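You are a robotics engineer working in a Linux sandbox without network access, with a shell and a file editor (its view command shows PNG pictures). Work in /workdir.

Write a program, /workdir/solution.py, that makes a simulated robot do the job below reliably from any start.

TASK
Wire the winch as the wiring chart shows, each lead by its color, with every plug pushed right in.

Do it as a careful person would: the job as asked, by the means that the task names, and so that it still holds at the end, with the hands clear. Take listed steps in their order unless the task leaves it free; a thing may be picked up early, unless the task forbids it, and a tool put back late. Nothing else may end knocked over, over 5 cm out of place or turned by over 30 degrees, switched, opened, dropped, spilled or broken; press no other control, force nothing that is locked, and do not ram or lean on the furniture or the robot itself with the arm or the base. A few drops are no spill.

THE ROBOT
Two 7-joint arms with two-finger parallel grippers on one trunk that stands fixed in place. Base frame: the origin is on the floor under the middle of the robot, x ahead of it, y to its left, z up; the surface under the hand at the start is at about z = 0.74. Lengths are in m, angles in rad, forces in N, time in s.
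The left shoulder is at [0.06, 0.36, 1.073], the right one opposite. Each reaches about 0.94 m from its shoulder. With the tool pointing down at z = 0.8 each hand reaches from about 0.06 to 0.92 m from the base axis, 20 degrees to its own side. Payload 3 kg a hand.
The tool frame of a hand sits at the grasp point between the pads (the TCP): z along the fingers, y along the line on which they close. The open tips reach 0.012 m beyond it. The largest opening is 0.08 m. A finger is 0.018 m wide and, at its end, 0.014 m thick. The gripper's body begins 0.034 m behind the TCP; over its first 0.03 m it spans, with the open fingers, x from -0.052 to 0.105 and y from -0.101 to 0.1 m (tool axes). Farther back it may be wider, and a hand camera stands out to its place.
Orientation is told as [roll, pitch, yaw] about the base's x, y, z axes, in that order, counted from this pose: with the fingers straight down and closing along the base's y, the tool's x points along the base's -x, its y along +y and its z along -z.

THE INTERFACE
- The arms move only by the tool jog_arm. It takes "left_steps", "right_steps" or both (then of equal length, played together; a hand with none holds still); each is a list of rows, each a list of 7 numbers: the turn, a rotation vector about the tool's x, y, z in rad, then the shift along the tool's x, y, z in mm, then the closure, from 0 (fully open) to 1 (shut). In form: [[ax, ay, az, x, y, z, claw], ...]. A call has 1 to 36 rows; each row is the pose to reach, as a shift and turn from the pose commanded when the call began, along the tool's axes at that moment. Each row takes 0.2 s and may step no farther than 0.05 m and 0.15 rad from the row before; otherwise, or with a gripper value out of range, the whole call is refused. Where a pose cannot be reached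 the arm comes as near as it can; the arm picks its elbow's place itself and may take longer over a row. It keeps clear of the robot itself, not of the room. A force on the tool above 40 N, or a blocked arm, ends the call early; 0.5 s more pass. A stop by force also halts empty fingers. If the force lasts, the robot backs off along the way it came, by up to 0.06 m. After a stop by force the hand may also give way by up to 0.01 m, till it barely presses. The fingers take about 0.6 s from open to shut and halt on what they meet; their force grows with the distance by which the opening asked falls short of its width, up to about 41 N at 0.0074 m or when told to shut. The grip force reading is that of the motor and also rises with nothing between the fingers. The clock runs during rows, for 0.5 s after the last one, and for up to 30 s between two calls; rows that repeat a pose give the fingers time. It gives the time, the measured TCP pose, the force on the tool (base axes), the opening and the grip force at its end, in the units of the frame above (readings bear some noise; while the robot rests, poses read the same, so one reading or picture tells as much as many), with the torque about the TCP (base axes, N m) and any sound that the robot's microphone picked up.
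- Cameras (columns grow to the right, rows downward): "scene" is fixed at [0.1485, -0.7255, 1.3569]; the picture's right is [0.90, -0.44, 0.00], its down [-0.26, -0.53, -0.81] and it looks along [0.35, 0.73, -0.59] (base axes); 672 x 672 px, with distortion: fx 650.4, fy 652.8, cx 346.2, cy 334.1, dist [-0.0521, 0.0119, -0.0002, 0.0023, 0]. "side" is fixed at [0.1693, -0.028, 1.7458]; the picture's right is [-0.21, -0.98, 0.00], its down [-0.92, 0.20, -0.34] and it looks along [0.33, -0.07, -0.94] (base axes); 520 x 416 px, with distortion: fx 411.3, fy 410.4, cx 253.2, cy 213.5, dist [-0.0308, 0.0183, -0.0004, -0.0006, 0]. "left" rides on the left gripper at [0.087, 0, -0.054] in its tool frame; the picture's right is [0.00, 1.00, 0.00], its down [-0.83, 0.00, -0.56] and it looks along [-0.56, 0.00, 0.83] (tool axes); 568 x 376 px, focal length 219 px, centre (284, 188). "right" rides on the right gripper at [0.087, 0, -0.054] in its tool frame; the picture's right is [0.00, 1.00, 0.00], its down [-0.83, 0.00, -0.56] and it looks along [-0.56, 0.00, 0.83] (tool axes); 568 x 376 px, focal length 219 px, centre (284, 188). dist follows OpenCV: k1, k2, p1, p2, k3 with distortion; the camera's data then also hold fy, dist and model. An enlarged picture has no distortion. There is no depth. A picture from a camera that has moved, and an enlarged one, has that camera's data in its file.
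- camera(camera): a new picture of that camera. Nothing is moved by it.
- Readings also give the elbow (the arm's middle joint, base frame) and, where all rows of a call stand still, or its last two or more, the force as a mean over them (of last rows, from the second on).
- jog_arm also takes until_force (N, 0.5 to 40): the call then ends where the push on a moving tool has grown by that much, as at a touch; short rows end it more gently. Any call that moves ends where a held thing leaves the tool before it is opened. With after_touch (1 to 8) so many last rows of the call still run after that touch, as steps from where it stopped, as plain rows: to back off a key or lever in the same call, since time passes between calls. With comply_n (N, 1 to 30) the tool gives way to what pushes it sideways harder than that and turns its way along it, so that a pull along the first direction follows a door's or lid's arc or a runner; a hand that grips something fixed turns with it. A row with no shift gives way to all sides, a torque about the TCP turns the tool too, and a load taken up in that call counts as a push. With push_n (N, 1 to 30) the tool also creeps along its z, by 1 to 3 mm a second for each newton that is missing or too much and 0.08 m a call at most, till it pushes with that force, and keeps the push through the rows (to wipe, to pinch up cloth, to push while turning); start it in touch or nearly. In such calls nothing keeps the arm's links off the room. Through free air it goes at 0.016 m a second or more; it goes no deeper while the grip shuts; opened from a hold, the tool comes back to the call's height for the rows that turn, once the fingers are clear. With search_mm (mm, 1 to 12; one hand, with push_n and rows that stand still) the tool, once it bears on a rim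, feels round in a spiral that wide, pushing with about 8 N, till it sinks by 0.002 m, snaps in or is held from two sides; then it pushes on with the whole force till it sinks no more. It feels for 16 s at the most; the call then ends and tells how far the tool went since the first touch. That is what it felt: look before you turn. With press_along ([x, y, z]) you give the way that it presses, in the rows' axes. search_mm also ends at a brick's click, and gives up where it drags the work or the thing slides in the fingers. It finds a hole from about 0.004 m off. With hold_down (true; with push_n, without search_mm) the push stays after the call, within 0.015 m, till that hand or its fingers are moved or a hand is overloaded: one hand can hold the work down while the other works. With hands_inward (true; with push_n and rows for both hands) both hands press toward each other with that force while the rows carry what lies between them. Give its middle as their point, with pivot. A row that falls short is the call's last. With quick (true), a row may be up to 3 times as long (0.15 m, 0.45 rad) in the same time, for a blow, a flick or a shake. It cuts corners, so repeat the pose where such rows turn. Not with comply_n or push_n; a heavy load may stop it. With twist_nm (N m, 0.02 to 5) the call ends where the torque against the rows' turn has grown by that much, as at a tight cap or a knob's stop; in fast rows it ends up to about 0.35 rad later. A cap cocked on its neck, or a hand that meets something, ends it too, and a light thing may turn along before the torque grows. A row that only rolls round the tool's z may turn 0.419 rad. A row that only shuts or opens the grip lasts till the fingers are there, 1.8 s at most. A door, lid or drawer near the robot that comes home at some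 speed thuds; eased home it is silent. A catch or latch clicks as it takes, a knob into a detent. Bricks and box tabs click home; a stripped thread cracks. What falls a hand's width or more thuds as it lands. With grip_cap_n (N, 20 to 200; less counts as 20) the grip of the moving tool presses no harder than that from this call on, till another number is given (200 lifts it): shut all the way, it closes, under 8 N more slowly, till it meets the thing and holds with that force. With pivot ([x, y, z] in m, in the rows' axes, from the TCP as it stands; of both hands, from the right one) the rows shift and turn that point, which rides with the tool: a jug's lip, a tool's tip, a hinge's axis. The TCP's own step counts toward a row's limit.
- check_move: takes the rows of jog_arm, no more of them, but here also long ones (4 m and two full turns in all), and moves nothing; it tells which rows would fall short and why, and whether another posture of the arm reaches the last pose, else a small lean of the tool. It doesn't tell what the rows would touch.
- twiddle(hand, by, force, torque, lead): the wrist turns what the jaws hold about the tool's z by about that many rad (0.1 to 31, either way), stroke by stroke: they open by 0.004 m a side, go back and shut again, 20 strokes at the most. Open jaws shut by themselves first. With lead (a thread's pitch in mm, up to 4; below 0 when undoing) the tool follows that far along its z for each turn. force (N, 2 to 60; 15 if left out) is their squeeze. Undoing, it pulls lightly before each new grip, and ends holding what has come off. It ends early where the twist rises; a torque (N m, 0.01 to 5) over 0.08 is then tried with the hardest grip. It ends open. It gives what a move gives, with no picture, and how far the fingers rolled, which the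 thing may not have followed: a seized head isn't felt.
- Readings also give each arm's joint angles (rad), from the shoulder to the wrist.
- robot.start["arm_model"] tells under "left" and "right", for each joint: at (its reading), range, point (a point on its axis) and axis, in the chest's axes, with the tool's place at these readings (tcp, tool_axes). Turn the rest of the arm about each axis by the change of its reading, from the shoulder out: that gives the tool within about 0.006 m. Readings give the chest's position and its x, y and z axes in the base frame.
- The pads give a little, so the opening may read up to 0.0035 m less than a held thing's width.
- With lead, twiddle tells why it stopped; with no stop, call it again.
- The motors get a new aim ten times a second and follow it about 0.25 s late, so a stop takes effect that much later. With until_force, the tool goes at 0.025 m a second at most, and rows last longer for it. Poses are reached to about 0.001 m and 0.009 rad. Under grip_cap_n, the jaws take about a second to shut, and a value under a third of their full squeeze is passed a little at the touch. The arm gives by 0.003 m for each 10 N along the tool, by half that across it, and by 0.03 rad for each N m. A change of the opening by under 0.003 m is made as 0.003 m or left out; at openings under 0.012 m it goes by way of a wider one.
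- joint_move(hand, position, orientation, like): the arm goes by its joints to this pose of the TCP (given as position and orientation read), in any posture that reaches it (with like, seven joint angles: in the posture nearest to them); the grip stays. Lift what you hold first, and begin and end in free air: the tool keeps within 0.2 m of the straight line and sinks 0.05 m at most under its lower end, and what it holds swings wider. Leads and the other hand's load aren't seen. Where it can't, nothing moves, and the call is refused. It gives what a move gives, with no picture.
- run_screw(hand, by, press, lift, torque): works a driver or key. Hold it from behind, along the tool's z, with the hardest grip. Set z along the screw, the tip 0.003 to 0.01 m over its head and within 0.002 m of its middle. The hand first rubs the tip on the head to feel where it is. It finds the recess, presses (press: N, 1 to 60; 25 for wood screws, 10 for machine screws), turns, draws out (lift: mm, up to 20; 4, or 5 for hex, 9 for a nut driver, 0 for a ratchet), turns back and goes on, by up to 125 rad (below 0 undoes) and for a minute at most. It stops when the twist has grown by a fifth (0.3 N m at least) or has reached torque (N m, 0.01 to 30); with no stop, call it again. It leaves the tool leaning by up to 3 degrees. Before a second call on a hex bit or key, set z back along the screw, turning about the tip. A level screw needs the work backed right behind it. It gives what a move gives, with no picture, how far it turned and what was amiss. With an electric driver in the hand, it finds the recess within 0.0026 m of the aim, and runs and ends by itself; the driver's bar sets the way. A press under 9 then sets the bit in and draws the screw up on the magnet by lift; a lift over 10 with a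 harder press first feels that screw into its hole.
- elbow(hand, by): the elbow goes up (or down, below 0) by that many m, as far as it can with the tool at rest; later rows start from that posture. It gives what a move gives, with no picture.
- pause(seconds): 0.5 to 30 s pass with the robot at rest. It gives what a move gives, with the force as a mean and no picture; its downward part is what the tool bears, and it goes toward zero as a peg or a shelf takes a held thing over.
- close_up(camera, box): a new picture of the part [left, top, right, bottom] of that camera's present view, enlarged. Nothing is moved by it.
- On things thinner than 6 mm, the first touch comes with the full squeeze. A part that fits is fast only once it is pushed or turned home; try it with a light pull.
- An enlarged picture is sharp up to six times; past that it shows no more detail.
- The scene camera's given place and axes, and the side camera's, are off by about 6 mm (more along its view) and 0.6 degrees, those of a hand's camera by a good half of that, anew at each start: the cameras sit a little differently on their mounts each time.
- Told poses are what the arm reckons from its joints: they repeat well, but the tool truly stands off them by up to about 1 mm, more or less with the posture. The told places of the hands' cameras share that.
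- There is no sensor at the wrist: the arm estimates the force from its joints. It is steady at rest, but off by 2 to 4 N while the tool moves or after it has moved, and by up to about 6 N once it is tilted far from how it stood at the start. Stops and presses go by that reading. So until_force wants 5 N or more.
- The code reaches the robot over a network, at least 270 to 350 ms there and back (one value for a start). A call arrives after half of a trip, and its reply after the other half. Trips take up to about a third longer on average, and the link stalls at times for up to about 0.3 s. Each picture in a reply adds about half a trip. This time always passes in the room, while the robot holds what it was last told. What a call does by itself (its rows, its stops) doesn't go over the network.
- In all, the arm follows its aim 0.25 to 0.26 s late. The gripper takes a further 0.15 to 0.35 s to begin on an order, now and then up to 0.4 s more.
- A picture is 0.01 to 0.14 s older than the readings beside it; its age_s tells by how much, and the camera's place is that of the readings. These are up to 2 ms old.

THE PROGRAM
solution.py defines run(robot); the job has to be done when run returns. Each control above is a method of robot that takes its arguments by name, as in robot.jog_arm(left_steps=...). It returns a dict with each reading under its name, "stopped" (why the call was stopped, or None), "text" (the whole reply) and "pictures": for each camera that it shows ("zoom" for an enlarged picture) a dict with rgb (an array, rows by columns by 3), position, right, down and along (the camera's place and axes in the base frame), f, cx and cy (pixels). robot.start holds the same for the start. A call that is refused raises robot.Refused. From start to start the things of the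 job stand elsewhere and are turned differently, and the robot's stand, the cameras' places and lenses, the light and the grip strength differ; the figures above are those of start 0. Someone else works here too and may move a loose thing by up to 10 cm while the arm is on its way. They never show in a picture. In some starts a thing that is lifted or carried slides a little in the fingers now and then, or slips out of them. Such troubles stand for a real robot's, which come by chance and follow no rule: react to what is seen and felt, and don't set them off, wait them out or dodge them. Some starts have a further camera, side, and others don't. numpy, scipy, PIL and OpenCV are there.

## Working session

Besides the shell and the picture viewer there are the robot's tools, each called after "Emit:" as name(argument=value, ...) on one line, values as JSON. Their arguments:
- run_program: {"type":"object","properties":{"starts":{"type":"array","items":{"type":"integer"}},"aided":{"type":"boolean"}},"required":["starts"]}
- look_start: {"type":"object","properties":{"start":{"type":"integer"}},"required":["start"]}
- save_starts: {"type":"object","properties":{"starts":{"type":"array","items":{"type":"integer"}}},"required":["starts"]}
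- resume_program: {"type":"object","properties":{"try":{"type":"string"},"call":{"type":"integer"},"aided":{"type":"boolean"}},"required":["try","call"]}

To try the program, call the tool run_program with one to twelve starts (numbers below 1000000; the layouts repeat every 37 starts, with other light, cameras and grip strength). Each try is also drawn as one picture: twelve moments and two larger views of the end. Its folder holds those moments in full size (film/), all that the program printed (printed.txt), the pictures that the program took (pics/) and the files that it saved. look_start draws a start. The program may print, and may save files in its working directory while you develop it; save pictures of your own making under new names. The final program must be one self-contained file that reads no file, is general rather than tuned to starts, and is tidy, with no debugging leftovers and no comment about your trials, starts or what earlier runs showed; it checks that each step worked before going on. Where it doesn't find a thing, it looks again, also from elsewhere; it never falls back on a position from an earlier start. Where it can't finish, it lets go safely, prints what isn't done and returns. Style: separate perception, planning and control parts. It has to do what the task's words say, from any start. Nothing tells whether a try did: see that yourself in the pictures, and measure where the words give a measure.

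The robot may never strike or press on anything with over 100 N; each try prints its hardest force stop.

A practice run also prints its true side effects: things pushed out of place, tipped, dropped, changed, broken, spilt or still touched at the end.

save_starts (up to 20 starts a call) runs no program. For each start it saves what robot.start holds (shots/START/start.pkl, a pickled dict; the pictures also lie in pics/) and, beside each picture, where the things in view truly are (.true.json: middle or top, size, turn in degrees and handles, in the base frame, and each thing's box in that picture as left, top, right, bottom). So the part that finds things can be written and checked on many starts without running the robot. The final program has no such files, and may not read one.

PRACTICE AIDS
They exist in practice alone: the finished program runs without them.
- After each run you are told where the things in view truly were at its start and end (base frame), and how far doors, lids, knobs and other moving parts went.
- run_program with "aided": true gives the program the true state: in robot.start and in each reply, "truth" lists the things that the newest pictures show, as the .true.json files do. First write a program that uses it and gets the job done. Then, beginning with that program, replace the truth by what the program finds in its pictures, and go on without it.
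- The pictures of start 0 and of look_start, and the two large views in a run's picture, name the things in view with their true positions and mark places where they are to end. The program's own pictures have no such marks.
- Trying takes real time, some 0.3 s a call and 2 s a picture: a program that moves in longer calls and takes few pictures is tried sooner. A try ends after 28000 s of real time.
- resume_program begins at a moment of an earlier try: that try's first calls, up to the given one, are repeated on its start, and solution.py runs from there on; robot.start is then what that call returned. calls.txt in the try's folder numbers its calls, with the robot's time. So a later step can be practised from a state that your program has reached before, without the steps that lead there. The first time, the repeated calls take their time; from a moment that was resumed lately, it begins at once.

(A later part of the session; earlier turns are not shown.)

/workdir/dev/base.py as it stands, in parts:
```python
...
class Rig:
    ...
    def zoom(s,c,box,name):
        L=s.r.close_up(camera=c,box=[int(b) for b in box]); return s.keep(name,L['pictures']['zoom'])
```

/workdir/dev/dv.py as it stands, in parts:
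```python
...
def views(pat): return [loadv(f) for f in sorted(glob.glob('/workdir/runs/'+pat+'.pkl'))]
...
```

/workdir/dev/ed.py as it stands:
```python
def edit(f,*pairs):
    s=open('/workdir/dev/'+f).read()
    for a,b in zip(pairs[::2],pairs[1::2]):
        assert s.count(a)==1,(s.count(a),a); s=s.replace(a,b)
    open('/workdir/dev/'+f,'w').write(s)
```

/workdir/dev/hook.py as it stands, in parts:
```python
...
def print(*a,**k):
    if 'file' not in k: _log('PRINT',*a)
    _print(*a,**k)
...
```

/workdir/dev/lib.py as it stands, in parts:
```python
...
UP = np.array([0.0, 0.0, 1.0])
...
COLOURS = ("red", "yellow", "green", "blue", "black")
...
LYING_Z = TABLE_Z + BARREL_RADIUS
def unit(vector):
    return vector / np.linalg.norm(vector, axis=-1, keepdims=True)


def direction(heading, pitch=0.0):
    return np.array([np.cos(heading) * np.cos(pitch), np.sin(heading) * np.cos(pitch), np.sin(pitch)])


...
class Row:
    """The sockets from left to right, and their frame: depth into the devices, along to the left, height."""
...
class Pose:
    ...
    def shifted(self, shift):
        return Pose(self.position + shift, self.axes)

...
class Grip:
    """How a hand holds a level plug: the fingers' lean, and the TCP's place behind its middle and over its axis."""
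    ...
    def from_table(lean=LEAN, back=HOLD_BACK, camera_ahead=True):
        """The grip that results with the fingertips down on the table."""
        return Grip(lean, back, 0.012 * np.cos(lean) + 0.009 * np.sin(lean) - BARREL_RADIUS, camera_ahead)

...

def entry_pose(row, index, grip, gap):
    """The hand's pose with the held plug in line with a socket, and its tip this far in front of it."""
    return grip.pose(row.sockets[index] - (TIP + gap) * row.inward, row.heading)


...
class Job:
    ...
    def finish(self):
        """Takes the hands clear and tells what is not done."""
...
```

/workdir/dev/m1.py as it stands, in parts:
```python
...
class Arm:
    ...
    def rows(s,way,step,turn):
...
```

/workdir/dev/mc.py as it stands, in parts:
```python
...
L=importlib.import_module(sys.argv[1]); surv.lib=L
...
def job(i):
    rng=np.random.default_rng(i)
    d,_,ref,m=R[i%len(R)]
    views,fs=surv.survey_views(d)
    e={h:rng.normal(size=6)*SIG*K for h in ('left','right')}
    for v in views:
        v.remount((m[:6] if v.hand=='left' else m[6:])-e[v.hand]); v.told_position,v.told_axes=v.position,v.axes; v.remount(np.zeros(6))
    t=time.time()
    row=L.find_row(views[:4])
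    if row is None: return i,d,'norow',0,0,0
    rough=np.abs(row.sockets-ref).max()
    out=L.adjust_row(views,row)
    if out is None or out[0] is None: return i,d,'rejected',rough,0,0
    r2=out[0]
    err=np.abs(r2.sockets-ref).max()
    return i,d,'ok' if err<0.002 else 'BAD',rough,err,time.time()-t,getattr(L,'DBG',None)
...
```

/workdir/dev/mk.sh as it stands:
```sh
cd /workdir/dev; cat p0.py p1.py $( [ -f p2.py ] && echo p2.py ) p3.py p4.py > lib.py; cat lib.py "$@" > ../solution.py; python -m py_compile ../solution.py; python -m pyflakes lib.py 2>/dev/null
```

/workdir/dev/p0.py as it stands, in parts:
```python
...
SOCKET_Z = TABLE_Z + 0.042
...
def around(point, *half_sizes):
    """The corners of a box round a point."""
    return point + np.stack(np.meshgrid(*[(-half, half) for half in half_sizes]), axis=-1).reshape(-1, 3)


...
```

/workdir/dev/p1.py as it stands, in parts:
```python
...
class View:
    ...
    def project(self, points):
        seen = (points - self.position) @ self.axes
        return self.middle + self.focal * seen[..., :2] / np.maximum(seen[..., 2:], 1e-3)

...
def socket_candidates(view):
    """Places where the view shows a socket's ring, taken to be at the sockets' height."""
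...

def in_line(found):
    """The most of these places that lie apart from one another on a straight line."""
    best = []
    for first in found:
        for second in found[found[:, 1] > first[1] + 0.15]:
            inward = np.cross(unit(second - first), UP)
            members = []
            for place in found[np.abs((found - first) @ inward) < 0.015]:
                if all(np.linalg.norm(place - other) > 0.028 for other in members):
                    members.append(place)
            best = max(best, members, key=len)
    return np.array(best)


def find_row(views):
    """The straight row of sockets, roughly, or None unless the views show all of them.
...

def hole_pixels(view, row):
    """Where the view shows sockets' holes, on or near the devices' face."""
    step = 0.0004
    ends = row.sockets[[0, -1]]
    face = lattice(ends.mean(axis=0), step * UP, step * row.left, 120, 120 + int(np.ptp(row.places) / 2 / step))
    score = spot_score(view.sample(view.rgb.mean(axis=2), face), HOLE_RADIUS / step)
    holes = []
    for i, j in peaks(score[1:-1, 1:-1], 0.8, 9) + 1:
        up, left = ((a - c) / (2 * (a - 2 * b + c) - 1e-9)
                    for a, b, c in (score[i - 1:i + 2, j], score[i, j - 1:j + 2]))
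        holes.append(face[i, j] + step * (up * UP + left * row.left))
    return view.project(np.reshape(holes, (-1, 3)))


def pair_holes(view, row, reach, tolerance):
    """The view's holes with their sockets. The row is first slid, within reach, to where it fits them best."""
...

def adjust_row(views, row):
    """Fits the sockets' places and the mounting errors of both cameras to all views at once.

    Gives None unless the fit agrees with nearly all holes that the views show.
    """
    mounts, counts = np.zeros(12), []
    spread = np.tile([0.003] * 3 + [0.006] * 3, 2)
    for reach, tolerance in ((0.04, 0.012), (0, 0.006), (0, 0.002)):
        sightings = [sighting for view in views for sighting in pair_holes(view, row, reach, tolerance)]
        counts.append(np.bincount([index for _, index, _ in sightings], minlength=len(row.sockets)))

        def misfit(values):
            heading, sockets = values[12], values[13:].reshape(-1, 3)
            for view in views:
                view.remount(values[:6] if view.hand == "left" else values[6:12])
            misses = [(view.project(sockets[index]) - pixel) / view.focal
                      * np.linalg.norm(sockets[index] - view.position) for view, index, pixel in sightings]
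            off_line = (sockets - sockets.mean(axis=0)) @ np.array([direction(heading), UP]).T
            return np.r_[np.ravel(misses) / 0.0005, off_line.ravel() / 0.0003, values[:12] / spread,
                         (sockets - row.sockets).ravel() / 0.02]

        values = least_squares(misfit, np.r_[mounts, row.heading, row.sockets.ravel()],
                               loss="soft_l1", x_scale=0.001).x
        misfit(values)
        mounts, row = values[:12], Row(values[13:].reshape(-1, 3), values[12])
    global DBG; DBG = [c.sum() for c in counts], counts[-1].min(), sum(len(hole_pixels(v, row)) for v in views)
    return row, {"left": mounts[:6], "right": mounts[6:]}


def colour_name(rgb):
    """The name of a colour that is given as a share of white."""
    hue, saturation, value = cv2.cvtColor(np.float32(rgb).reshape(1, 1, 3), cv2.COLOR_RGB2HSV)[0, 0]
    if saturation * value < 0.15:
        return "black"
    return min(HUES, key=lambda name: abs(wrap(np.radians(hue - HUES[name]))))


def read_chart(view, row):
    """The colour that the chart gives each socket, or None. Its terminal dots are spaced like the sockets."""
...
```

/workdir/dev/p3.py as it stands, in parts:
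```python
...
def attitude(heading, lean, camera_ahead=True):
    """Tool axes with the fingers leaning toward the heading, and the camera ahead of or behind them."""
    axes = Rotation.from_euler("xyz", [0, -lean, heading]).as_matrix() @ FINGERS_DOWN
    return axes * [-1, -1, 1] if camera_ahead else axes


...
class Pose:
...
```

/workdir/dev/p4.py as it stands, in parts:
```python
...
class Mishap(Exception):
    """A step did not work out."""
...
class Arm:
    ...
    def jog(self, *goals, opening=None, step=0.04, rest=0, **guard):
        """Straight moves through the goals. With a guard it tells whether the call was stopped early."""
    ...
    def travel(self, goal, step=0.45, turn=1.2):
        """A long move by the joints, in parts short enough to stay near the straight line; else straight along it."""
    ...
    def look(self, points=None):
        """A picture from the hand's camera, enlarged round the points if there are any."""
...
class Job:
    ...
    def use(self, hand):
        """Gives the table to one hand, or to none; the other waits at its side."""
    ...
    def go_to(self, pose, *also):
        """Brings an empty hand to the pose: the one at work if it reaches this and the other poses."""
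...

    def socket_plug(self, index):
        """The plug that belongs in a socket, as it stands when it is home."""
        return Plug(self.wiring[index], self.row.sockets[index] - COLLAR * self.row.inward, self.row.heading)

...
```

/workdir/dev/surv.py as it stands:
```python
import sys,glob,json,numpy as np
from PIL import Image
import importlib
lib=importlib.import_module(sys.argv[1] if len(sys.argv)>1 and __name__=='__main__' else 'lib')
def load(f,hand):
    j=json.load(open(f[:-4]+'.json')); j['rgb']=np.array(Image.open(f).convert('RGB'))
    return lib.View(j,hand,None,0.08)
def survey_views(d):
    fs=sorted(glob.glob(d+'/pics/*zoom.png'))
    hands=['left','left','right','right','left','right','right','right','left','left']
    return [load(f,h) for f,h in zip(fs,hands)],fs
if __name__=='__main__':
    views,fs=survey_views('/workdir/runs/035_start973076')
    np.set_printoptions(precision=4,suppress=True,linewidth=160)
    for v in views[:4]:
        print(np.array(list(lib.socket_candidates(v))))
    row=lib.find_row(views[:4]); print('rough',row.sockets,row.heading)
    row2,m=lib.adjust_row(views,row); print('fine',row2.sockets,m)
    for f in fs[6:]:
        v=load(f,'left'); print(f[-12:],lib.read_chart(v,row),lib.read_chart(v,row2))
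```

```bash
cd /workdir/dev && python3 - <<'E'
from ed import edit
s=open('p1.py').read()
a=s.index('def in_line'); b=s.index('def hole_pixels')
new='''def spaced(places, apart):
    """The places, less those that lie close to an earlier one."""
    kept = []
    for place in places:
        if all(np.linalg.norm(place - other) > apart for other in kept):
            kept.append(place)
    return np.reshape(kept, (-1, 3))


def in_line(places):
    """The most of these places that lie apart from one another on a straight line."""
    lines = [spaced(places[np.abs((places - first) @ np.cross(unit(second - first), UP)) < 0.015], 0.028)
             for first in places for second in places[places[:, 1] > first[1] + 0.15]]
    return max(lines, key=len, default=[])


def rough_rows(views):
    """The ways to take the views as showing all sockets in a straight row, the likeliest first.

    The two cameras are not calibrated yet, so their finds are shifted to agree on a socket that both see.
    """
    left, right = (spaced([place for view in views if view.hand == hand for place in socket_candidates(view)], 0.012)
                   for hand in ("left", "right"))
    offsets = np.vstack([*(place - right for place in left), np.zeros(3)])
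    offsets = offsets[np.linalg.norm(offsets, axis=1) < 0.06]
    support = np.sum(np.linalg.norm(offsets[:, None] - offsets, axis=2) < 0.008, axis=1)
    lines = [in_line(np.vstack([left - offset / 2, right + offset / 2]))
             for offset in spaced(offsets[np.argsort(np.linalg.norm(offsets, axis=1) / 0.015 - support)], 0.015)]
    return [Row(line, -np.arctan(np.polyfit(line[:, 1], line[:, 0], 1)[0]))
            for line in lines if len(line) == 2 * len(COLOURS)]


'''
s=s[:a]+new+s[b:]
a=s.index('def adjust_row'); b=s.index('def colour_name')
new='''def adjust_row(views, row):
    """Fits the sockets' places and the mounting errors of both cameras to all views at once.

    Gives None unless several views agree with the fit on every socket.
    """
    def remount(mounts):
        for view in views:
            view.remount(mounts[:6] if view.hand == "left" else mounts[6:])

    def misfit(values):
        heading, sockets = values[12], values[13:].reshape(-1, 3)
        remount(values[:12])
        misses = [(view.project(sockets[index]) - pixel) / view.focal
                  * np.linalg.norm(sockets[index] - view.position) for view, index, pixel in sightings]
        off_line = (sockets - sockets.mean(axis=0)) @ np.array([direction(heading), UP]).T
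        return np.r_[np.ravel(misses) / 0.0005, off_line.ravel() / 0.0003, values[:12] / spread,
                     (sockets - row.sockets).ravel() / 0.02]

    errors, spread = np.zeros(12), np.tile([0.003] * 3 + [0.006] * 3, 2)
    for reach, tolerance in ((0.04, 0.012), (0, 0.006), (0, 0.002)):
        remount(errors)
        sightings = [sighting for view in views for sighting in pair_holes(view, row, reach, tolerance)]
        fit = least_squares(misfit, np.r_[errors, row.heading, row.sockets.ravel()], loss="soft_l1", x_scale=0.001).x
        errors, row = fit[:12], Row(fit[13:].reshape(-1, 3), fit[12])
    if np.bincount([index for _, index, _ in sightings], minlength=len(row.sockets)).min() < 3:
        return None
    return row, {"left": errors[:6], "right": errors[6:]}


'''
s=s[:a]+new+s[b:]
open('p1.py','w').write(s)
edit('mc.py',"""    row=L.find_row(views[:4])
    if row is None: return i,d,'norow',0,0,0
    rough=np.abs(row.sockets-ref).max()
    out=L.adjust_row(views,row)
""","""    rows=L.rough_rows(views[:4])
    if not rows: return i,d,'norow',0,0,0
    rough=np.abs(rows[0].sockets-ref).max()
    for k,row in enumerate(rows):
        out=L.adjust_row(views,row)
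        if out: break
    if k: print(i,'hypothesis',k,'of',len(rows))
""")
E
grep -n "def survey" p*.py; cat p0.py p1.py p2.py p3.py p4.py > lib.py; export OMP_NUM_THREADS=1 OPENBLAS_NUM_THREADS=1; time python3 mc.py lib 2 148
```

```text
p4.py:166:    def survey(self):
37 hypothesis 1 of 2
['lib', '2', '148'] {'ok': 148, 'norow': 0, 'rejected': 0, 'BAD': 0} err mean/max 0.00015040570275033676 0.0010848513305710128 t 5.472452271629024
real	7m2.484s
user	13m13.323s
sys	0m19.845s
```

```bash
cd /workdir/dev && python3 - <<'E'
s=open('p4.py').read()
a=s.index('    def survey(self):'); b=s.index('    def socket_plug')
new='''    def look_from_above(self, ahead, aside):
        """Views across the whole table, two from each hand."""
        views = []
        for arm in self.arms.values():
            across = aside + 0.28 * arm.kinematics.side
            move = arm.approach if self.active else arm.jog
            move(Pose(np.array([ahead, across, 1.02]), attitude(0, 0.3, camera_ahead=False)))
            views += [arm.look(around(np.array([ahead + 0.24, across + half, SOCKET_Z]), 0.1, 0.16, 0.012))
                      for half in (-0.15, 0.15)]
        return views

    def look_from_front(self, row):
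        """Views of a roughly known row of sockets, and of the chart behind it, from three places for each hand."""
        def stand(depth, along, height):
            point = row.point(depth, along - 0.6 * row.origin[1], height)
            return point + max(0.0, 0.45 - point[0]) * row.inward

        def half_row(side):
            return around(row.point(0, 0.11 * side, SOCKET_Z), 0.02, 0.2, 0.02)

        views = []
        for arm in self.arms.values():
            side = arm.kinematics.side
            arm.jog(Pose(stand(-0.16, 0.34 * side, 0.96), attitude(row.heading - 0.5 * side, 0.15, camera_ahead=False)))
            views.append(arm.look(half_row(side)))
        for hand in ("right", "left"):
            arm = self.use(hand)
            side = arm.kinematics.side
            arm.travel(Pose(stand(-0.2, 0.09 * side, 0.9), attitude(row.heading, 1.1)), turn=np.inf)
            views.append(arm.look(half_row(side)))
            arm.travel(Pose(stand(-0.24, 0.04 * side, 1.0), attitude(row.heading, 1.4)))
            views.append(arm.look(around(row.point(0.1, 0, 0.93), 0.1, 0.25, 0.12)))
        return views

    def survey(self):
        """Finds the sockets, calibrates both cameras on them and reads the chart; from other places if need be."""
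        for ahead, aside in ((0.48, 0.0), (0.48, 0.12), (0.48, -0.12), (0.56, 0.05), (0.42, -0.05)):
            views = self.look_from_above(ahead, aside)
            rows = rough_rows(views)
            views += self.look_from_front(rows[0]) if rows else []
            if fit := first_found(adjust_row(views, row) for row in rows):
                break
        else:
            raise Mishap("the sockets were not all found")
        self.row, mounts = fit
        for hand, arm in self.arms.items():
            arm.mount = mounts[hand]
        self.wiring = first_found(read_chart(view, self.row) for view in reversed(views))
        for depth, along in ((-0.15, 0.0), (-0.2, 0.1), (-0.2, -0.1)):
            if not self.wiring:
                place = self.row.point(depth, along - 0.6 * self.row.origin[1], 1.05)
                arm = self.go_to(Pose(np.maximum(place, [0.45, -np.inf, 0]), attitude(self.row.heading, 1.4)))
                self.wiring = read_chart(arm.look(around(self.row.point(0.2, 0, 0.95), 0.05, 0.22, 0.12)), self.row)
        if not self.wiring:
            raise Mishap("the chart could not be read")

'''
open('p4.py','w').write(s[:a]+new+s[b:])
E
grep -n "def around" -B3 -A12 p0.py; sed -n '/^class Row/,/^    def point/p' p0.py | head -5; grep -n "^def attitude" -A14 p3.py; grep -n "^class Grip" -A48 p3.py
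```

```text
40-    return (angle + np.pi) % (2 * np.pi) - np.pi
41-
42-
43:def around(point, *half_sizes):
44-    """The corners of a box round a point."""
45-    return point + np.stack(np.meshgrid(*[(-half, half) for half in half_sizes]), axis=-1).reshape(-1, 3)
46-
47-
48-def box_points(*spans):
49-    ticks = [np.linspace(low, high, int((high - low) / 0.008) + 2) for low, high in spans]
50-    return np.stack(np.meshgrid(*ticks), axis=-1).reshape(-1, 3)
51-
52-
53-HAND_POINTS = np.vstack([box_points((-0.022, 0.022), (-0.101, 0.101), (-0.06, -0.035)),
54-                         box_points((-0.032, 0.032), (-0.101, 0.101), (-0.10, -0.06)),
55-                         box_points((-0.052, -0.029), (-0.03, 0.03), (-0.082, -0.046)),
class Row:
    """The sockets from left to right, and their frame: depth into the devices, along to the left, height."""

    def __init__(self, sockets, heading):
        self.heading = heading
25:def attitude(heading, lean, camera_ahead=True):
26-    """Tool axes with the fingers leaning toward the heading, and the camera ahead of or behind them."""
27-    axes = Rotation.from_euler("xyz", [0, -lean, heading]).as_matrix() @ FINGERS_DOWN
28-    return axes * [-1, -1, 1] if camera_ahead else axes
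29-
30-
31-@dataclass
32-class Pose:
33-    position: np.ndarray
34-    axes: np.ndarray
35-
36-    def shifted(self, shift):
37-        return Pose(self.position + shift, self.axes)
38-
39-    def at_height(self, height):
54:class Grip:
55-    """How a hand holds a level plug: the fingers' lean, and the TCP's place behind its middle and over its axis."""
56-    lean: float
57-    back: float
58-    above: float
59-    camera_ahead: bool = True
60-
61-    @staticmethod
62-    def from_table(lean=LEAN, back=HOLD_BACK, camera_ahead=True):
63-        """The grip that results with the fingertips down on the table."""
64-        return Grip(lean, back, 0.012 * np.cos(lean) + 0.009 * np.sin(lean) - BARREL_RADIUS, camera_ahead)
65-
66-    @property
67-    def on_cable(self):
68-        return -self.back < BOOT
69-
70-    @property
71-    def suits_socket(self):
72-        """Whether the plug can be pushed home with fingers and camera clear of the devices."""
73-        camera_z = SOCKET_Z + self.above + 0.077 * np.sin(self.lean) + 0.047 * np.cos(self.lean)
74-        return self.camera_ahead and camera_z > DEVICES_TOP + 0.004 and self.lean < 0.95 and 0.0095 < self.back < 0.027
75-
76-    def pose(self, centre, heading):
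77-        return Pose(centre - self.back * direction(heading) + self.above * UP,
78-                    attitude(heading, self.lean, self.camera_ahead))
79-
80-    def corrected(self, tcp, plug):
81-        """The true grip, given where the TCP is and where the plug is seen."""
82-        offset, over = plug.centre - tcp, direction(plug.heading, plug.pitch + np.pi / 2)
83-        return replace(self, lean=self.lean - plug.pitch, back=offset @ plug.axis, above=-offset @ over)
84-
85-
86-class Kinematics:
87-    """One arm's geometry, to choose postures with the elbow swung out and the wrist far from straight."""
88-
89-    def __init__(self, start, hand):
90-        model, chest = start["arm_model"][hand], np.array(start["chest position"])
91-        self.side = 1 if hand == "left" else -1
92-        self.readings, self.limits = np.array(model["at"]), np.array(model["range"])
93-        self.pivots, self.hinges = np.array(model["point"]) + chest, unit(np.array(model["axis"]))
94-        self.tool = Pose(np.array(model["tcp"]) + chest, np.array(model["tool_axes"]).T)
95-        self.known = {}
96-
97-    def forward(self, joints):
98-        """The tool's pose, and a point on and the direction of each joint's axis."""
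99-        turns = Rotation.from_rotvec(self.hinges * (joints - self.readings)[:, None]).as_matrix()
100-        axes, shift, pivots, hinges = np.eye(3), np.zeros(3), [], []
101-        for pivot, hinge, turn in zip(self.pivots, self.hinges, turns):
102-            pivots.append(axes @ pivot + shift)
```

```bash
cd /workdir/dev && python3 - <<'E'
from ed import edit
edit('p4.py','''        def stand(depth, along, height):
            point = row.point(depth, along - 0.6 * row.origin[1], height)
            return point + max(0.0, 0.45 - point[0]) * row.inward

        def half_row(side):
            return around(row.point(0, 0.11 * side, SOCKET_Z), 0.02, 0.2, 0.02)

        views = []
''','''        def half_row(side):
            return around(row.point(0, 0.11 * side, SOCKET_Z), 0.02, 0.2, 0.02)

        views, stand = [], partial(survey_place, row)
''',
'''                place = self.row.point(depth, along - 0.6 * self.row.origin[1], 1.05)
                arm = self.go_to(Pose(np.maximum(place, [0.45, -np.inf, 0]), attitude(self.row.heading, 1.4)))
''','''                arm = self.go_to(Pose(survey_place(self.row, depth, along, 1.05), attitude(self.row.heading, 1.4)))
''')
edit('p3.py','''def entry_pose(row, index, grip, gap):''','''def survey_place(row, depth, along, height):
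    """A place to look from in the row's frame, drawn toward the robot's middle but kept clear of its trunk."""
    point = row.point(depth, along - 0.6 * row.origin[1], height)
    return point + max(0.0, 0.45 - point[0]) * row.inward


def entry_pose(row, index, grip, gap):''')
edit('p0.py','''def around(point, *half_sizes):''','''def first_found(results):
    return next(filter(None, results), None)


def around(point, *half_sizes):''')
E
cat > touch.py <<'E'


def run(robot):
    job = Job(robot)
    real, state = adjust_row, {"n": 0}
    real_rows = rough_rows

    def rows(views):
        state["n"] += 1
        return real_rows(views)
    globals()["rough_rows"] = rows
    globals()["adjust_row"] = lambda views, row: None if state["n"] < 2 else real(views, row)
    job.survey()
    print("survey", state, np.round(job.row.sockets[[0, -1]], 4).tolist(), job.wiring)
    row = job.row
    grip = Grip.from_table()
    for along in (row.places[0] + 0.2, row.places[0] + 0.1):
        pose = grip.pose(row.point(-0.05, along, LYING_Z), row.heading)
        arm = job.go_to(pose.shifted(0.09 * UP))
        out = []
        for end in (0.0005, 0.001, 0.00125, 0.0015, 0.00175, 0.002, 0.0025, 0.003, 0.004, 0.005):
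            res = []
            for k in range(2):
                arm.jog(pose.shifted(0.02 * UP), opening=0.03, rest=2)
                heights = np.r_[np.linspace(0.018, 0.01, 3), np.linspace(0.006, -end, int(round((0.006 + end) / 0.0016)) + 1)]
                arm.jog(*(pose.shifted(h * UP) for h in heights), until_force=6)
                s = arm.reply["stopped"] or ""
                res.append(("LIMIT" if "limit" in s else "touch" if s else "-") + s[14:17].strip(" (") + f"/{len(heights)} z{1000 * (arm.pose.position[2] - pose.position[2]):.1f} f{arm.reply[arm.hand + '_wrist_force'][2]}")
            print(round(along, 2), end, res)
        arm.jog(pose.shifted(0.09 * UP))
    job.finish()
E
sh mk.sh touch.py; awk 'length>120' lib.py
```

```text
(no output)
```

Emit:
run_program(starts=[699528,15223])

```text
start 699528: the program ran to its end; ended at 273 s after 133 calls; force stops 2, the hardest at 40 N; side effects: none; picture: runs/036_start699528/film.png
truly, at the start (base frame, m): green winch lead middle [0.59, 0.0, 0.743]; green bullet plug middle [0.711, 0.021, 0.747], turned -95.0 degrees; green bullet plug middle [0.7, -0.041, 0.747], turned -95.0 degrees; red winch lead middle [0.631, -0.327, 0.744]; red bullet plug middle [0.75, -0.308, 0.747], turned -97.0 degrees; red bullet plug middle [0.742, -0.372, 0.747], turned -97.0 degrees; black winch lead middle [0.594, -0.122, 0.744]; black bullet plug middle [0.709, -0.148, 0.747], turned -117.0 degrees; black bullet plug middle [0.689, -0.193, 0.747], turned -113.0 degrees; yellow winch lead middle [0.6, 0.345, 0.744]; yellow bullet plug middle [0.716, 0.316, 0.747], turned -120.0 degrees; yellow bullet plug middle [0.685, 0.26, 0.747], turned -120.0 degrees; blue winch lead middle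 [0.571, 0.128, 0.744]; blue bullet plug middle [0.684, 0.168, 0.747], turned -86.0 degrees; blue bullet plug middle [0.688, 0.104, 0.747], turned -86.0 degrees
truly, at the end (base frame, m): green winch lead middle [0.59, 0.0, 0.743]; green bullet plug middle [0.711, 0.021, 0.747], turned -95.0 degrees; green bullet plug middle [0.7, -0.041, 0.747], turned -95.0 degrees; red winch lead middle [0.631, -0.327, 0.744]; red bullet plug middle [0.75, -0.308, 0.747], turned -97.0 degrees; red bullet plug middle [0.742, -0.372, 0.747], turned -97.0 degrees; black winch lead middle [0.594, -0.122, 0.744]; black bullet plug middle [0.709, -0.148, 0.747], turned -117.0 degrees; black bullet plug middle [0.689, -0.193, 0.747], turned -113.0 degrees; yellow winch lead middle [0.6, 0.345, 0.744]; yellow bullet plug middle [0.716, 0.316, 0.747], turned -120.0 degrees; yellow bullet plug middle [0.685, 0.26, 0.747], turned -120.0 degrees; blue winch lead middle [0.571, 0.128, 0.744]; blue bullet plug middle [0.684, 0.168, 0.747], turned -86.0 degrees; blue bullet plug middle [0.688, 0.104, 0.747], turned -86.0 degrees
survey {'n': 2} [[0.7864, 0.344, 0.783], [0.7904, -0.2404, 0.7838]] ['green', 'red', 'black', 'green', 'black', 'red', 'blue', 'yellow', 'yellow', 'blue']
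0.51 0.0005 ['-/8 z-0.1 f2.9', '-/8 z-0.1 f3.3']
0.51 0.001 ['-/8 z-0.2 f5.4', '-/8 z-0.4 f6.0']
0.51 0.00125 ['touch9/9 z-0.0 f2.5', '-/9 z-0.1 f5.8']
0.51 0.0015 ['touch9/9 z-0.1 f3.2', '-/9 z-0.1 f5.1']
0.51 0.00175 ['-/9 z-0.2 f5.3', '-/9 z-0.1 f6.2']
0.51 0.002 ['touch9/9 z-0.2 f3.2', 'touch9/9 z-0.2 f1.7']
0.51 0.0025 ['-/9 z-0.3 f7.0', 'touch9/9 z-0.1 f3.2']
0.51 0.003 ['touch10/10 z-0.1 f2.6', 'touch10/10 z-0.2 f1.3']
0.51 0.004 ['touch10/10 z-0.1 f3.2', 'touch10/10 z-0.2 f2.2']
0.51 0.005 ['touch11/11 z-0.2 f1.6', 'touch11/11 z-0.0 f2.6']
0.41 0.0005 ['-/8 z-0.3 f0.8', '-/8 z-0.2 f3.4']
0.41 0.001 ['-/8 z-0.2 f4.4', '-/8 z-0.1 f3.0']
0.41 0.00125 ['-/9 z-0.2 f5.8', 'LIMIT9/9 z-0.0 f3.0']
0.41 0.0015 ['-/9 z-0.1 f6.4', '-/9 z-0.2 f4.1']
0.41 0.00175 ['-/9 z-0.0 f3.8', '-/9 z-0.3 f6.0']
0.41 0.002 ['-/9 z-0.1 f5.5', 'LIMIT9/9 z-0.2 f1.9']
0.41 0.0025 ['touch9/9 z-0.4 f2.1', '-/9 z-0.0 f7.0']
0.41 0.003 ['touch10/10 z-0.3 f2.9', 'touch10/10 z-0.2 f0.9']
0.41 0.004 ['touch10/10 z-0.1 f1.9', 'touch10/10 z-0.1 f0.5']
0.41 0.005 ['touch11/11 z-0.1 f2.2', 'touch11/11 z-0.1 f0.6']
Not done: green in socket 1 from the left, red in socket 2 from the left, black in socket 3 from the left, green in socket 4 from the left, black in socket 5 from the left, red in socket 6 from the left, blue in socket 7 from the left, yellow in socket 8 from the left, yellow in socket 9 from the left, blue in socket 10 from the left.

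start 15223: the program ran to its end; ended at 265 s after 133 calls; force stops 1, the hardest at 40 N; side effects: none; picture: runs/036_start15223/film.png
truly, at the start (base frame, m): green winch lead middle [0.46, -0.028, 0.743]; green bullet plug middle [0.574, 0.007, 0.747], turned -89.0 degrees; green bullet plug middle [0.576, -0.057, 0.747], turned -89.0 degrees; red winch lead middle [0.487, -0.3, 0.744]; red bullet plug middle [0.599, -0.336, 0.747], turned -122.0 degrees; red bullet plug middle [0.577, -0.373, 0.747], turned -114.0 degrees; black winch lead middle [0.483, -0.201, 0.744]; black bullet plug middle [0.593, -0.147, 0.747], turned -77.0 degrees; black bullet plug middle [0.598, -0.208, 0.747], turned -77.0 degrees; yellow winch lead middle [0.439, 0.198, 0.744]; yellow bullet plug middle [0.543, 0.257, 0.747], turned -76.0 degrees; yellow bullet plug middle [0.559, 0.195, 0.747], turned -76.0 degrees; blue winch lead middle [0.508, 0.108, 0.744]; blue bullet plug middle [0.626, 0.131, 0.747], turned -94.0 degrees; blue bullet plug middle [0.621, 0.068, 0.747], turned -94.0 degrees
truly, at the end (base frame, m): green winch lead middle [0.46, -0.028, 0.743]; green bullet plug middle [0.574, 0.007, 0.747], turned -89.0 degrees; green bullet plug middle [0.576, -0.057, 0.747], turned -89.0 degrees; red winch lead middle [0.487, -0.3, 0.744]; red bullet plug middle [0.599, -0.336, 0.747], turned -122.0 degrees; red bullet plug middle [0.577, -0.373, 0.747], turned -114.0 degrees; black winch lead middle [0.483, -0.201, 0.744]; black bullet plug middle [0.593, -0.147, 0.747], turned -77.0 degrees; black bullet plug middle [0.598, -0.208, 0.747], turned -77.0 degrees; yellow winch lead middle [0.439, 0.198, 0.744]; yellow bullet plug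 middle [0.543, 0.257, 0.747], turned -76.0 degrees; yellow bullet plug middle [0.559, 0.195, 0.747], turned -76.0 degrees; blue winch lead middle [0.508, 0.108, 0.744]; blue bullet plug middle [0.626, 0.131, 0.747], turned -94.0 degrees; blue bullet plug middle [0.621, 0.068, 0.747], turned -94.0 degrees
survey {'n': 2} [[0.6912, 0.297, 0.7791], [0.6976, -0.2954, 0.7792]] ['green', 'red', 'black', 'green', 'black', 'red', 'blue', 'yellow', 'yellow', 'blue']
0.51 0.0005 ['-/8 z0.5 f-0.4', '-/8 z0.4 f2.4']
0.51 0.001 ['-/8 z0.3 f1.4', '-/8 z0.7 f1.1']
0.51 0.00125 ['touch9/9 z0.6 f-0.7', 'touch9/9 z0.4 f-0.9']
0.51 0.0015 ['touch9/9 z0.3 f-0.9', 'touch9/9 z0.4 f0.2']
0.51 0.00175 ['-/9 z0.4 f4.2', 'touch9/9 z0.3 f-2.0']
0.51 0.002 ['touch9/9 z0.3 f-0.7', 'touch9/9 z0.4 f0.2']
0.51 0.0025 ['touch9/9 z0.3 f-2.4', 'touch9/9 z0.5 f0.2']
0.51 0.003 ['touch10/10 z0.3 f3.8', 'touch10/10 z0.5 f-0.3']
0.51 0.004 ['touch10/10 z0.4 f-0.2', 'touch9/10 z0.6 f0.0']
0.51 0.005 ['touch11/11 z0.4 f0.6', 'touch11/11 z0.6 f0.1']
0.41 0.0005 ['-/8 z0.4 f3.8', '-/8 z0.4 f2.0']
0.41 0.001 ['-/8 z0.3 f2.1', '-/8 z0.3 f2.2']
0.41 0.00125 ['touch9/9 z0.5 f0.4', 'touch9/9 z0.3 f0.4']
0.41 0.0015 ['touch9/9 z0.5 f-0.4', '-/9 z0.5 f4.2']
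0.41 0.00175 ['LIMIT9/9 z0.2 f-1.3', '-/9 z0.2 f4.6']
0.41 0.002 ['-/9 z0.3 f2.9', 'touch9/9 z0.4 f-0.6']
0.41 0.0025 ['touch9/9 z0.4 f-0.5', 'touch9/9 z0.6 f0.3']
0.41 0.003 ['touch10/10 z0.2 f0.0', 'touch10/10 z0.3 f0.2']
0.41 0.004 ['touch10/10 z0.2 f0.1', 'touch10/10 z0.4 f-1.2']
0.41 0.005 ['touch10/11 z0.5 f-0.6', 'touch10/11 z0.4 f1.5']
Not done: green in socket 1 from the left, red in socket 2 from the left, black in socket 3 from the left, green in socket 4 from the left, black in socket 5 from the left, red in socket 6 from the left, blue in socket 7 from the left, yellow in socket 8 from the left, yellow in socket 9 from the left, blue in socket 10 from the left.
```

```bash
cd /workdir/dev && cat > sv3.py <<'E'
import pickle,json,numpy as np,glob
import surv,lib as L
np.set_printoptions(precision=1,suppress=True,linewidth=200)
lay=json.load(open('lay.json'))
OFF=np.array([0.295,0.193,0.137,0.04,-0.005,-0.05,-0.095,-0.14,-0.239,-0.291])
def truth(d):
    x,y=lay[str(int(d.split('start')[1])%37)]
    return np.c_[np.full(10,x),OFF+y,np.full(10,0.782)]
if __name__=='__main__':
    R=[r for r in pickle.load(open('surveys.pkl','rb')) if r[3] is not None and '973076' not in r[0]]
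    E=np.array([r[2]-truth(r[0]) for r in R])*1000
    print('mean',E.mean(0).T,'\nstd',E.std(0).T,'\nmax',np.abs(E).max(0).T)
    hands=['left','left','right','right','left','right','right','right','left','left']
    for d in ('/workdir/runs/036_start699528','/workdir/runs/036_start15223'):
        fs=sorted(glob.glob(d+'/pics/*zoom.png'))
        for k in (0,10):
            views=[surv.load(f,h) for f,h in zip(fs[k:k+10],hands)]
            row,m=L.adjust_row(views,L.rough_rows(views[:4])[0])
            print(d[-8:],k,((row.sockets-truth(d))*1000)[[0,3,7,9]].ravel(),m['left']*1000,m['right']*1000)
            for v in views:
                v.remount(m[v.hand]); P=L.pair_holes(v,row,0,0.006)
                print('    ',v.hand,v.position*1000,len(P),np.array([np.linalg.norm(v.project(row.sockets[i])-p)/v.focal*np.linalg.norm(row.sockets[i]-v.position) for _,i,p in P])*1000)
E
python3 sv3.py
```

```text
mean [[-0.7 -0.5 -0.4 -0.3 -0.2 -0.   0.1  0.1  0.3  0.5]
 [ 0.5  0.5  0.5  0.4  0.4  0.3  0.3  0.2  0.1 -0. ]
 [-0.3 -0.3 -0.2 -0.1 -0.1 -0.2 -0.2 -0.1 -0.  -0. ]] 
std [[1.2 1.  1.  0.9 0.9 0.9 1.  1.  1.1 1.2]
 [1.4 1.1 1.  0.9 0.8 0.7 0.7 0.7 0.8 0.9]
 [1.1 1.1 1.1 1.  1.  1.1 1.1 1.1 1.1 1.1]] 
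max [[3.4 2.8 2.6 2.1 2.2 2.5 2.5 2.6 2.9 3. ]
 [3.6 3.1 2.9 2.9 2.5 2.1 1.8 1.7 2.5 2.9]
 [2.4 2.3 2.3 2.4 2.4 2.4 2.2 2.2 2.4 2.4]]
rt699528 0 [-2.4 -0.8  0.5 -1.3 -0.2  0.9 -0.5  0.3  1.2  0.1  0.6  1.3] [-2.1  1.4 -5.9 -6.   5.3 -1.9] [-0.3  3.5 -3.5  1.5 -1.1 -7. ]
     left [ 377.8  276.4 1050.2] 7 [0.2 0.3 0.6 0.4 0.2 0.2 0.5]
     left [ 377.8  276.4 1050.1] 1 [0.5]
     right [ 381.  -279.8 1051.3] 0 []
     right [ 381.2 -279.8 1051.5] 7 [0.3 0.5 0.3 0.3 0.2 0.5 0.6]
     left [ 536.9  396.5 1005.4] 5 [0.6 0.7 0.5 0.3 0.2]
     right [ 543.8 -371.  1005. ] 3 [0.4 0.4 0.3]
     right [ 572.2  -75.3 1004.2] 7 [0.2 0.2 0.3 0.4 0.6 0.3 0.2]
     right [ 502.1  -25.7 1095.4] 10 [0.1 0.2 0.2 0.2 0.4 0.3 0.3 0.2 0.6 0.5]
     left [ 571.3  104.1 1005.7] 7 [0.  0.1 0.2 0.5 0.5 0.4 0.3]
     left [ 500.8   55.1 1096.5] 10 [0.2 0.2 0.2 0.4 0.3 0.2 0.2 0.1 0.1 0.1]
rt699528 10 [-3.6 -1.   1.  -2.   0.1  1.5 -0.6  0.6  1.5  0.4  0.6  1.8] [-1.7  1.  -6.  -6.8  4.2 -4.1] [-0.9  5.2 -4.2  6.2 -0.4 -8.9]
     left [ 377.4  397.6 1048.8] 6 [0.2 0.1 0.2 0.7 0.5 0.3]
     left [ 377.4  397.6 1048.8] 0 []
     right [ 381.3 -160.5 1053.3] 2 [0.6 0.7]
     right [ 381.3 -160.6 1053.3] 7 [0.4 0.2 0.3 0.5 0.3 0.2 0.5]
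     left [ 537.2  397.7 1004. ] 5 [1.1 1.1 1.1 0.5 0.5]
     right [ 544.  -370.2 1007.1] 3 [0.2 0.4 0.4]
     right [ 569.6  -73.8 1003.4] 7 [0.2 0.1 0.4 0.5 0.7 0.1 0.1]
     right [ 500.   -24.5 1094.6] 10 [0.3 0.2 0.2 0.3 0.3 0.5 0.6 0.6 0.4 0.6]
     left [ 571.9  105.4 1005.9] 7 [0.3 0.2 0.1 0.9 1.  0.7 0.5]
     left [ 500.8   54.7 1097.8] 10 [0.5 0.5 0.6 0.3 0.3 0.4 0.2 0.2 0.3 0.5]
art15223 0 [ 0.4  2.2 -1.   0.8 -0.1 -1.3  0.7 -0.9 -0.8  1.  -1.9 -0.9] [ 4.1  1.   3.   2.   5.4 -6.7] [-1.4  8.4 -5.6 10.  -3.5 -8. ]
     left [ 383.9  285.3 1044.1] 5 [0.2 0.2 0.3 0.3 0.3]
     left [ 383.8  285.4 1044.2] 1 [0.2]
     right [ 382.2 -282.3 1057.2] 1 [0.8]
     right [ 382.2 -282.4 1057.2] 7 [1.3 0.9 0.5 0.5 0.3 0.7 0.9]
     left [450.4 382.8 997.6] 4 [0.1 0.1 0.1 0.2]
     right [ 444.3 -391.5 1011. ] 4 [1.7 2.1 3.  3.3]
     right [ 467.1  -95.8 1002.9] 7 [0.4 0.2 0.2 0.5 1.2 1.7 2.8]
     right [ 401.9  -44.8 1093.4] 10 [0.4 0.4 0.6 0.5 0.4 0.3 0.3 0.4 0.4 0.7]
     left [478.9  80.9 998.5] 7 [0.3 0.3 0.2 0.2 0.1 0.  0.2]
     left [ 413.9   30.9 1091.7] 10 [0.3 0.3 0.4 0.3 0.3 0.4 0.1 0.2 0.1 0.2]
art15223 10 [ 1.2  2.  -2.9  4.  -0.4 -2.8  5.8 -2.  -2.7  7.6 -4.4 -2.8] [  4.9  -0.5   6.1   2.3   4.2 -14.2] [  0.7   2.8  -3.3   2.   -6.3 -15.8]
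     left [ 385.9  406.2 1040.8] 3 [0.5 0.3 0.2]
     left [ 385.9  406.1 1040.8] 0 []
     right [ 380.6 -159.3 1050.6] 2 [0.7 0.9]
     right [ 380.6 -159.5 1050.6] 7 [3.7 0.1 1.6 0.5 0.3 0.1 0.7]
     left [455.3 383.9 994.8] 4 [1.3 1.2 1.1 1.1]
     right [ 441.4 -389.5 1004.8] 3 [5.2 5.  5.8]
     right [ 474.2  -96.5 1004.1] 7 [0.9 0.5 0.4 0.4 0.8 1.3 2.4]
     right [ 408.   -45.5 1095.9] 10 [0.4 0.8 0.9 1.  0.9 0.8 0.4 0.3 0.3 0.6]
     left [484.3  80.5 996.1] 7 [0.1 0.1 0.1 0.3 0.4 0.2 0.1]
     left [ 416.1   31.7 1090. ] 10 [0.3 0.3 0.3 0.5 1.  0.1 0.1 0.1 0.3 0.3]
```

```bash
cd /workdir/dev && cat > sv4.py <<'E'
from sv3 import *
import lib_a
from scipy.optimize import least_squares
hands=['left','left','right','right','left','right','right','right','left','left']
d='/workdir/runs/036_start15223'
fs=sorted(glob.glob(d+'/pics/*zoom.png'))
T=truth(d); trow=L.Row(T,0.0)
for k in (0,10):
    views=[surv.load(f,h) for f,h in zip(fs[k:k+10],hands)]
    row,m=lib_a.adjust_row(views,L.rough_rows(views[:4])[0])
    print('old',k,((row.sockets-T)*1000)[[0,3,7,9]].ravel(),m['left']*1000,m['right']*1000)
    for h in ('left','right'):
        V=[v for v in views if v.hand==h]
        for v in V: v.remount(np.zeros(6))
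        S=[s for v in V for s in L.pair_holes(v,trow,0.04,0.012)]
        def mis(x):
            for v in V: v.remount(x)
            return np.ravel([(v.project(T[i])-p)/v.focal*np.linalg.norm(T[i]-v.position) for v,i,p in S])
        x=least_squares(mis,np.zeros(6),x_scale=0.001).x; r=mis(x).reshape(-1,2)*1000
        print(' ',h,x*1000)
        for v in V:
            idx=[n for n,s in enumerate(S) if s[0] is v]
            print('    ',v.position*1000,[int(S[n][1]) for n in idx],r[idx].T.round(1).tolist())
E
python3 sv4.py; cd ../runs/036_start15223; for f in $(ls pics/*zoom.json | head -20); do echo $f $(python3 -c "import json,sys;j=json.load(open('$f'));print(j['f'],j['cx'],j['cy'],j['age_s'])"); done
```

```text
old 0 [ 0.3  2.2 -0.9  0.7  0.  -1.   0.6 -0.9 -0.6  0.8 -1.5 -0.6] [ 4.3  0.9  2.9  1.9  5.  -6.9] [-1.2  7.4 -5.3  7.7 -3.8 -7.4]
  left [ 4.2 -0.1  3.4 -0.8  4.6 -6.4]
     [ 383.6  285.4 1043.1] [5, 4, 3, 2, 1] [[-0.6, -0.9, -1.1, -1.5, -1.6], [0.6, 0.6, 0.6, 0.6, 0.6]]
     [ 383.5  285.5 1043.2] [0] [[-1.9], [0.6]]
     [450.  383.1 996.6] [7, 2, 1, 0] [[0.2, -1.1, -1.3, -1.6], [-0.1, 0.8, 0.9, 1.2]]
     [480.1  80.8 998.6] [6, 5, 4, 3, 2, 1, 0] [[0.4, 0.4, 0.4, 0.4, 0.6, 0.9, 1.7], [-0.1, -0.1, -0.2, -0.2, -0.3, -0.3, -0.5]]
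     [ 415.    30.8 1092.2] [9, 8, 7, 6, 5, 4, 3, 2, 1, 0] [[0.0, 0.1, 0.1, 0.2, 0.3, 0.4, 0.6, 0.9, 1.3, 2.1], [-0.0, -0.1, -0.2, -0.4, -0.4, -0.5, -0.5, -0.7, -0.8, -0.9]]
  right [-2.9  6.7 -4.9  6.2  0.7 -6.5]
     [ 381.7 -283.8 1055.5] [9] [[1.6], [-0.7]]
     [ 381.7 -283.9 1055.5] [9, 8, 7, 6, 5, 4, 3] [[1.6, 1.5, 1.4, 1.4, 1.4, 1.4, 1.5], [-0.8, -0.5, -0.0, 0.2, 0.5, 0.8, 1.1]]
     [ 444.4 -393.2 1009.4] [9, 8, 7, 6] [[0.3, 0.2, -0.2, -0.3], [-1.5, -1.2, -0.8, -0.6]]
     [ 468.9  -94.3 1003.1] [9, 8, 7, 6, 5, 4, 3] [[-1.1, -0.9, -0.3, -0.1, 0.2, 0.6, 1.0], [-0.1, 0.0, 0.2, 0.3, 0.4, 0.5, 0.6]]
     [ 403.5  -43.4 1094.2] [9, 8, 7, 6, 5, 4, 3, 2, 1, 0] [[-1.9, -1.8, -1.4, -1.3, -1.1, -1.0, -1.0, -0.8, -0.6, -0.5], [-0.7, -0.5, -0.2, -0.2, -0.1, 0.0, 0.2, 0.4, 0.6, 1.1]]
old 10 [ 1.2  1.9 -2.1  3.1 -0.4 -1.4  4.3 -1.5 -1.3  5.4 -2.9 -1. ] [  5.8  -1.    5.    0.6   2.5 -13.7] [ -0.3   3.6  -3.9   4.   -3.9 -13.7]
  left [ 4.5 -0.2  3.7 -0.6  4.2 -6.6]
     [ 384.2  405.8 1042.5] [2, 1, 0] [[-1.0, -1.3, -1.6], [0.9, 1.0, 1.0]]
     [ 384.2  405.7 1042.5] [] [[], []]
     [453.9 384.2 996.7] [7, 2, 1, 0] [[-1.1, -1.5, -1.7, -2.0], [0.2, 0.9, 1.0, 1.3]]
     [482.9  81.  998. ] [6, 5, 4, 3, 2, 1, 0] [[0.3, 0.2, 0.2, 0.2, 0.4, 0.7, 1.5], [0.2, 0.2, 0.1, 0.1, 0.1, 0.0, -0.0]]
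     [ 414.2   32.2 1091.5] [9, 8, 7, 6, 5, 4, 3, 2, 1, 0] [[0.3, 0.2, 0.2, 0.2, 0.3, 0.4, 0.5, 0.9, 1.3, 2.1], [-0.4, -0.4, -0.5, -0.6, -0.6, -0.7, -0.7, -0.9, -1.0, -1.2]]
  right [ -1.6   9.   -4.6  16.5  -0.4 -12.3]
     [ 383.6 -161.6 1056.3] [9, 8] [[2.4, 2.1], [-3.5, -3.1]]
     [ 383.6 -161.8 1056.3] [7, 6, 5, 4, 3, 2, 1] [[1.7, 1.6, 1.6, 1.5, 1.6, 1.8, 2.0], [-2.5, -2.2, -2.0, -1.8, -1.6, -1.0, -0.6]]
     [ 445.7 -389.8 1010. ] [9, 8, 7, 6] [[1.8, 1.5, 1.3, 1.3], [-3.2, -2.7, -1.8, -1.3]]
     [ 468.1  -94.1 1002.1] [9, 8, 7, 6, 5, 4, 3] [[-2.2, -1.8, -1.0, -0.7, -0.2, 0.2, 0.9], [2.1, 1.8, 1.2, 1.0, 0.9, 0.7, 0.6]]
     [ 402.7  -43.1 1092.3] [9, 8, 7, 6, 5, 4, 3, 2, 1, 0] [[-2.1, -2.1, -1.9, -1.8, -1.8, -1.7, -1.7, -1.5, -1.4, -1.2], [3.2, 2.8, 2.2, 2.0, 1.8, 1.7, 1.5, 1.1, 1.0, 0.6]]
pics/002_zoom.json 586.8 546.6 198.7 0.029
pics/003_zoom.json 584.1 34.7 200.0 0.049
pics/005_zoom.json 589.6 541.1 197.4 0.042
pics/006_zoom.json 586.8 29.5 197.4 0.016
pics/009_zoom.json 619.0 466.3 39.6 0.046
pics/011_zoom.json 595.3 141.3 54.8 0.039
pics/014_zoom.json 369.2 242.7 286.6 0.018
pics/016_zoom.json 256.0 317.9 219.7 0.042
pics/020_zoom.json 369.2 300.0 284.1 0.021
pics/023_zoom.json 258.6 232.6 222.0 0.049
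pics/028_zoom.json 589.6 543.8 198.8 0.042
pics/029_zoom.json 584.1 29.3 200.0 0.049
pics/035_zoom.json 589.6 541.1 198.8 0.045
pics/036_zoom.json 586.8 29.5 198.7 0.019
pics/038_zoom.json 622.0 465.8 41.7 0.025
pics/041_zoom.json 592.4 143.4 56.8 0.035
pics/046_zoom.json 370.3 243.4 286.0 0.03
pics/048_zoom.json 254.9 317.8 218.8 0.017
pics/054_zoom.json 368.1 300.8 285.5 0.039
pics/056_zoom.json 258.1 233.3 221.5 0.04
```

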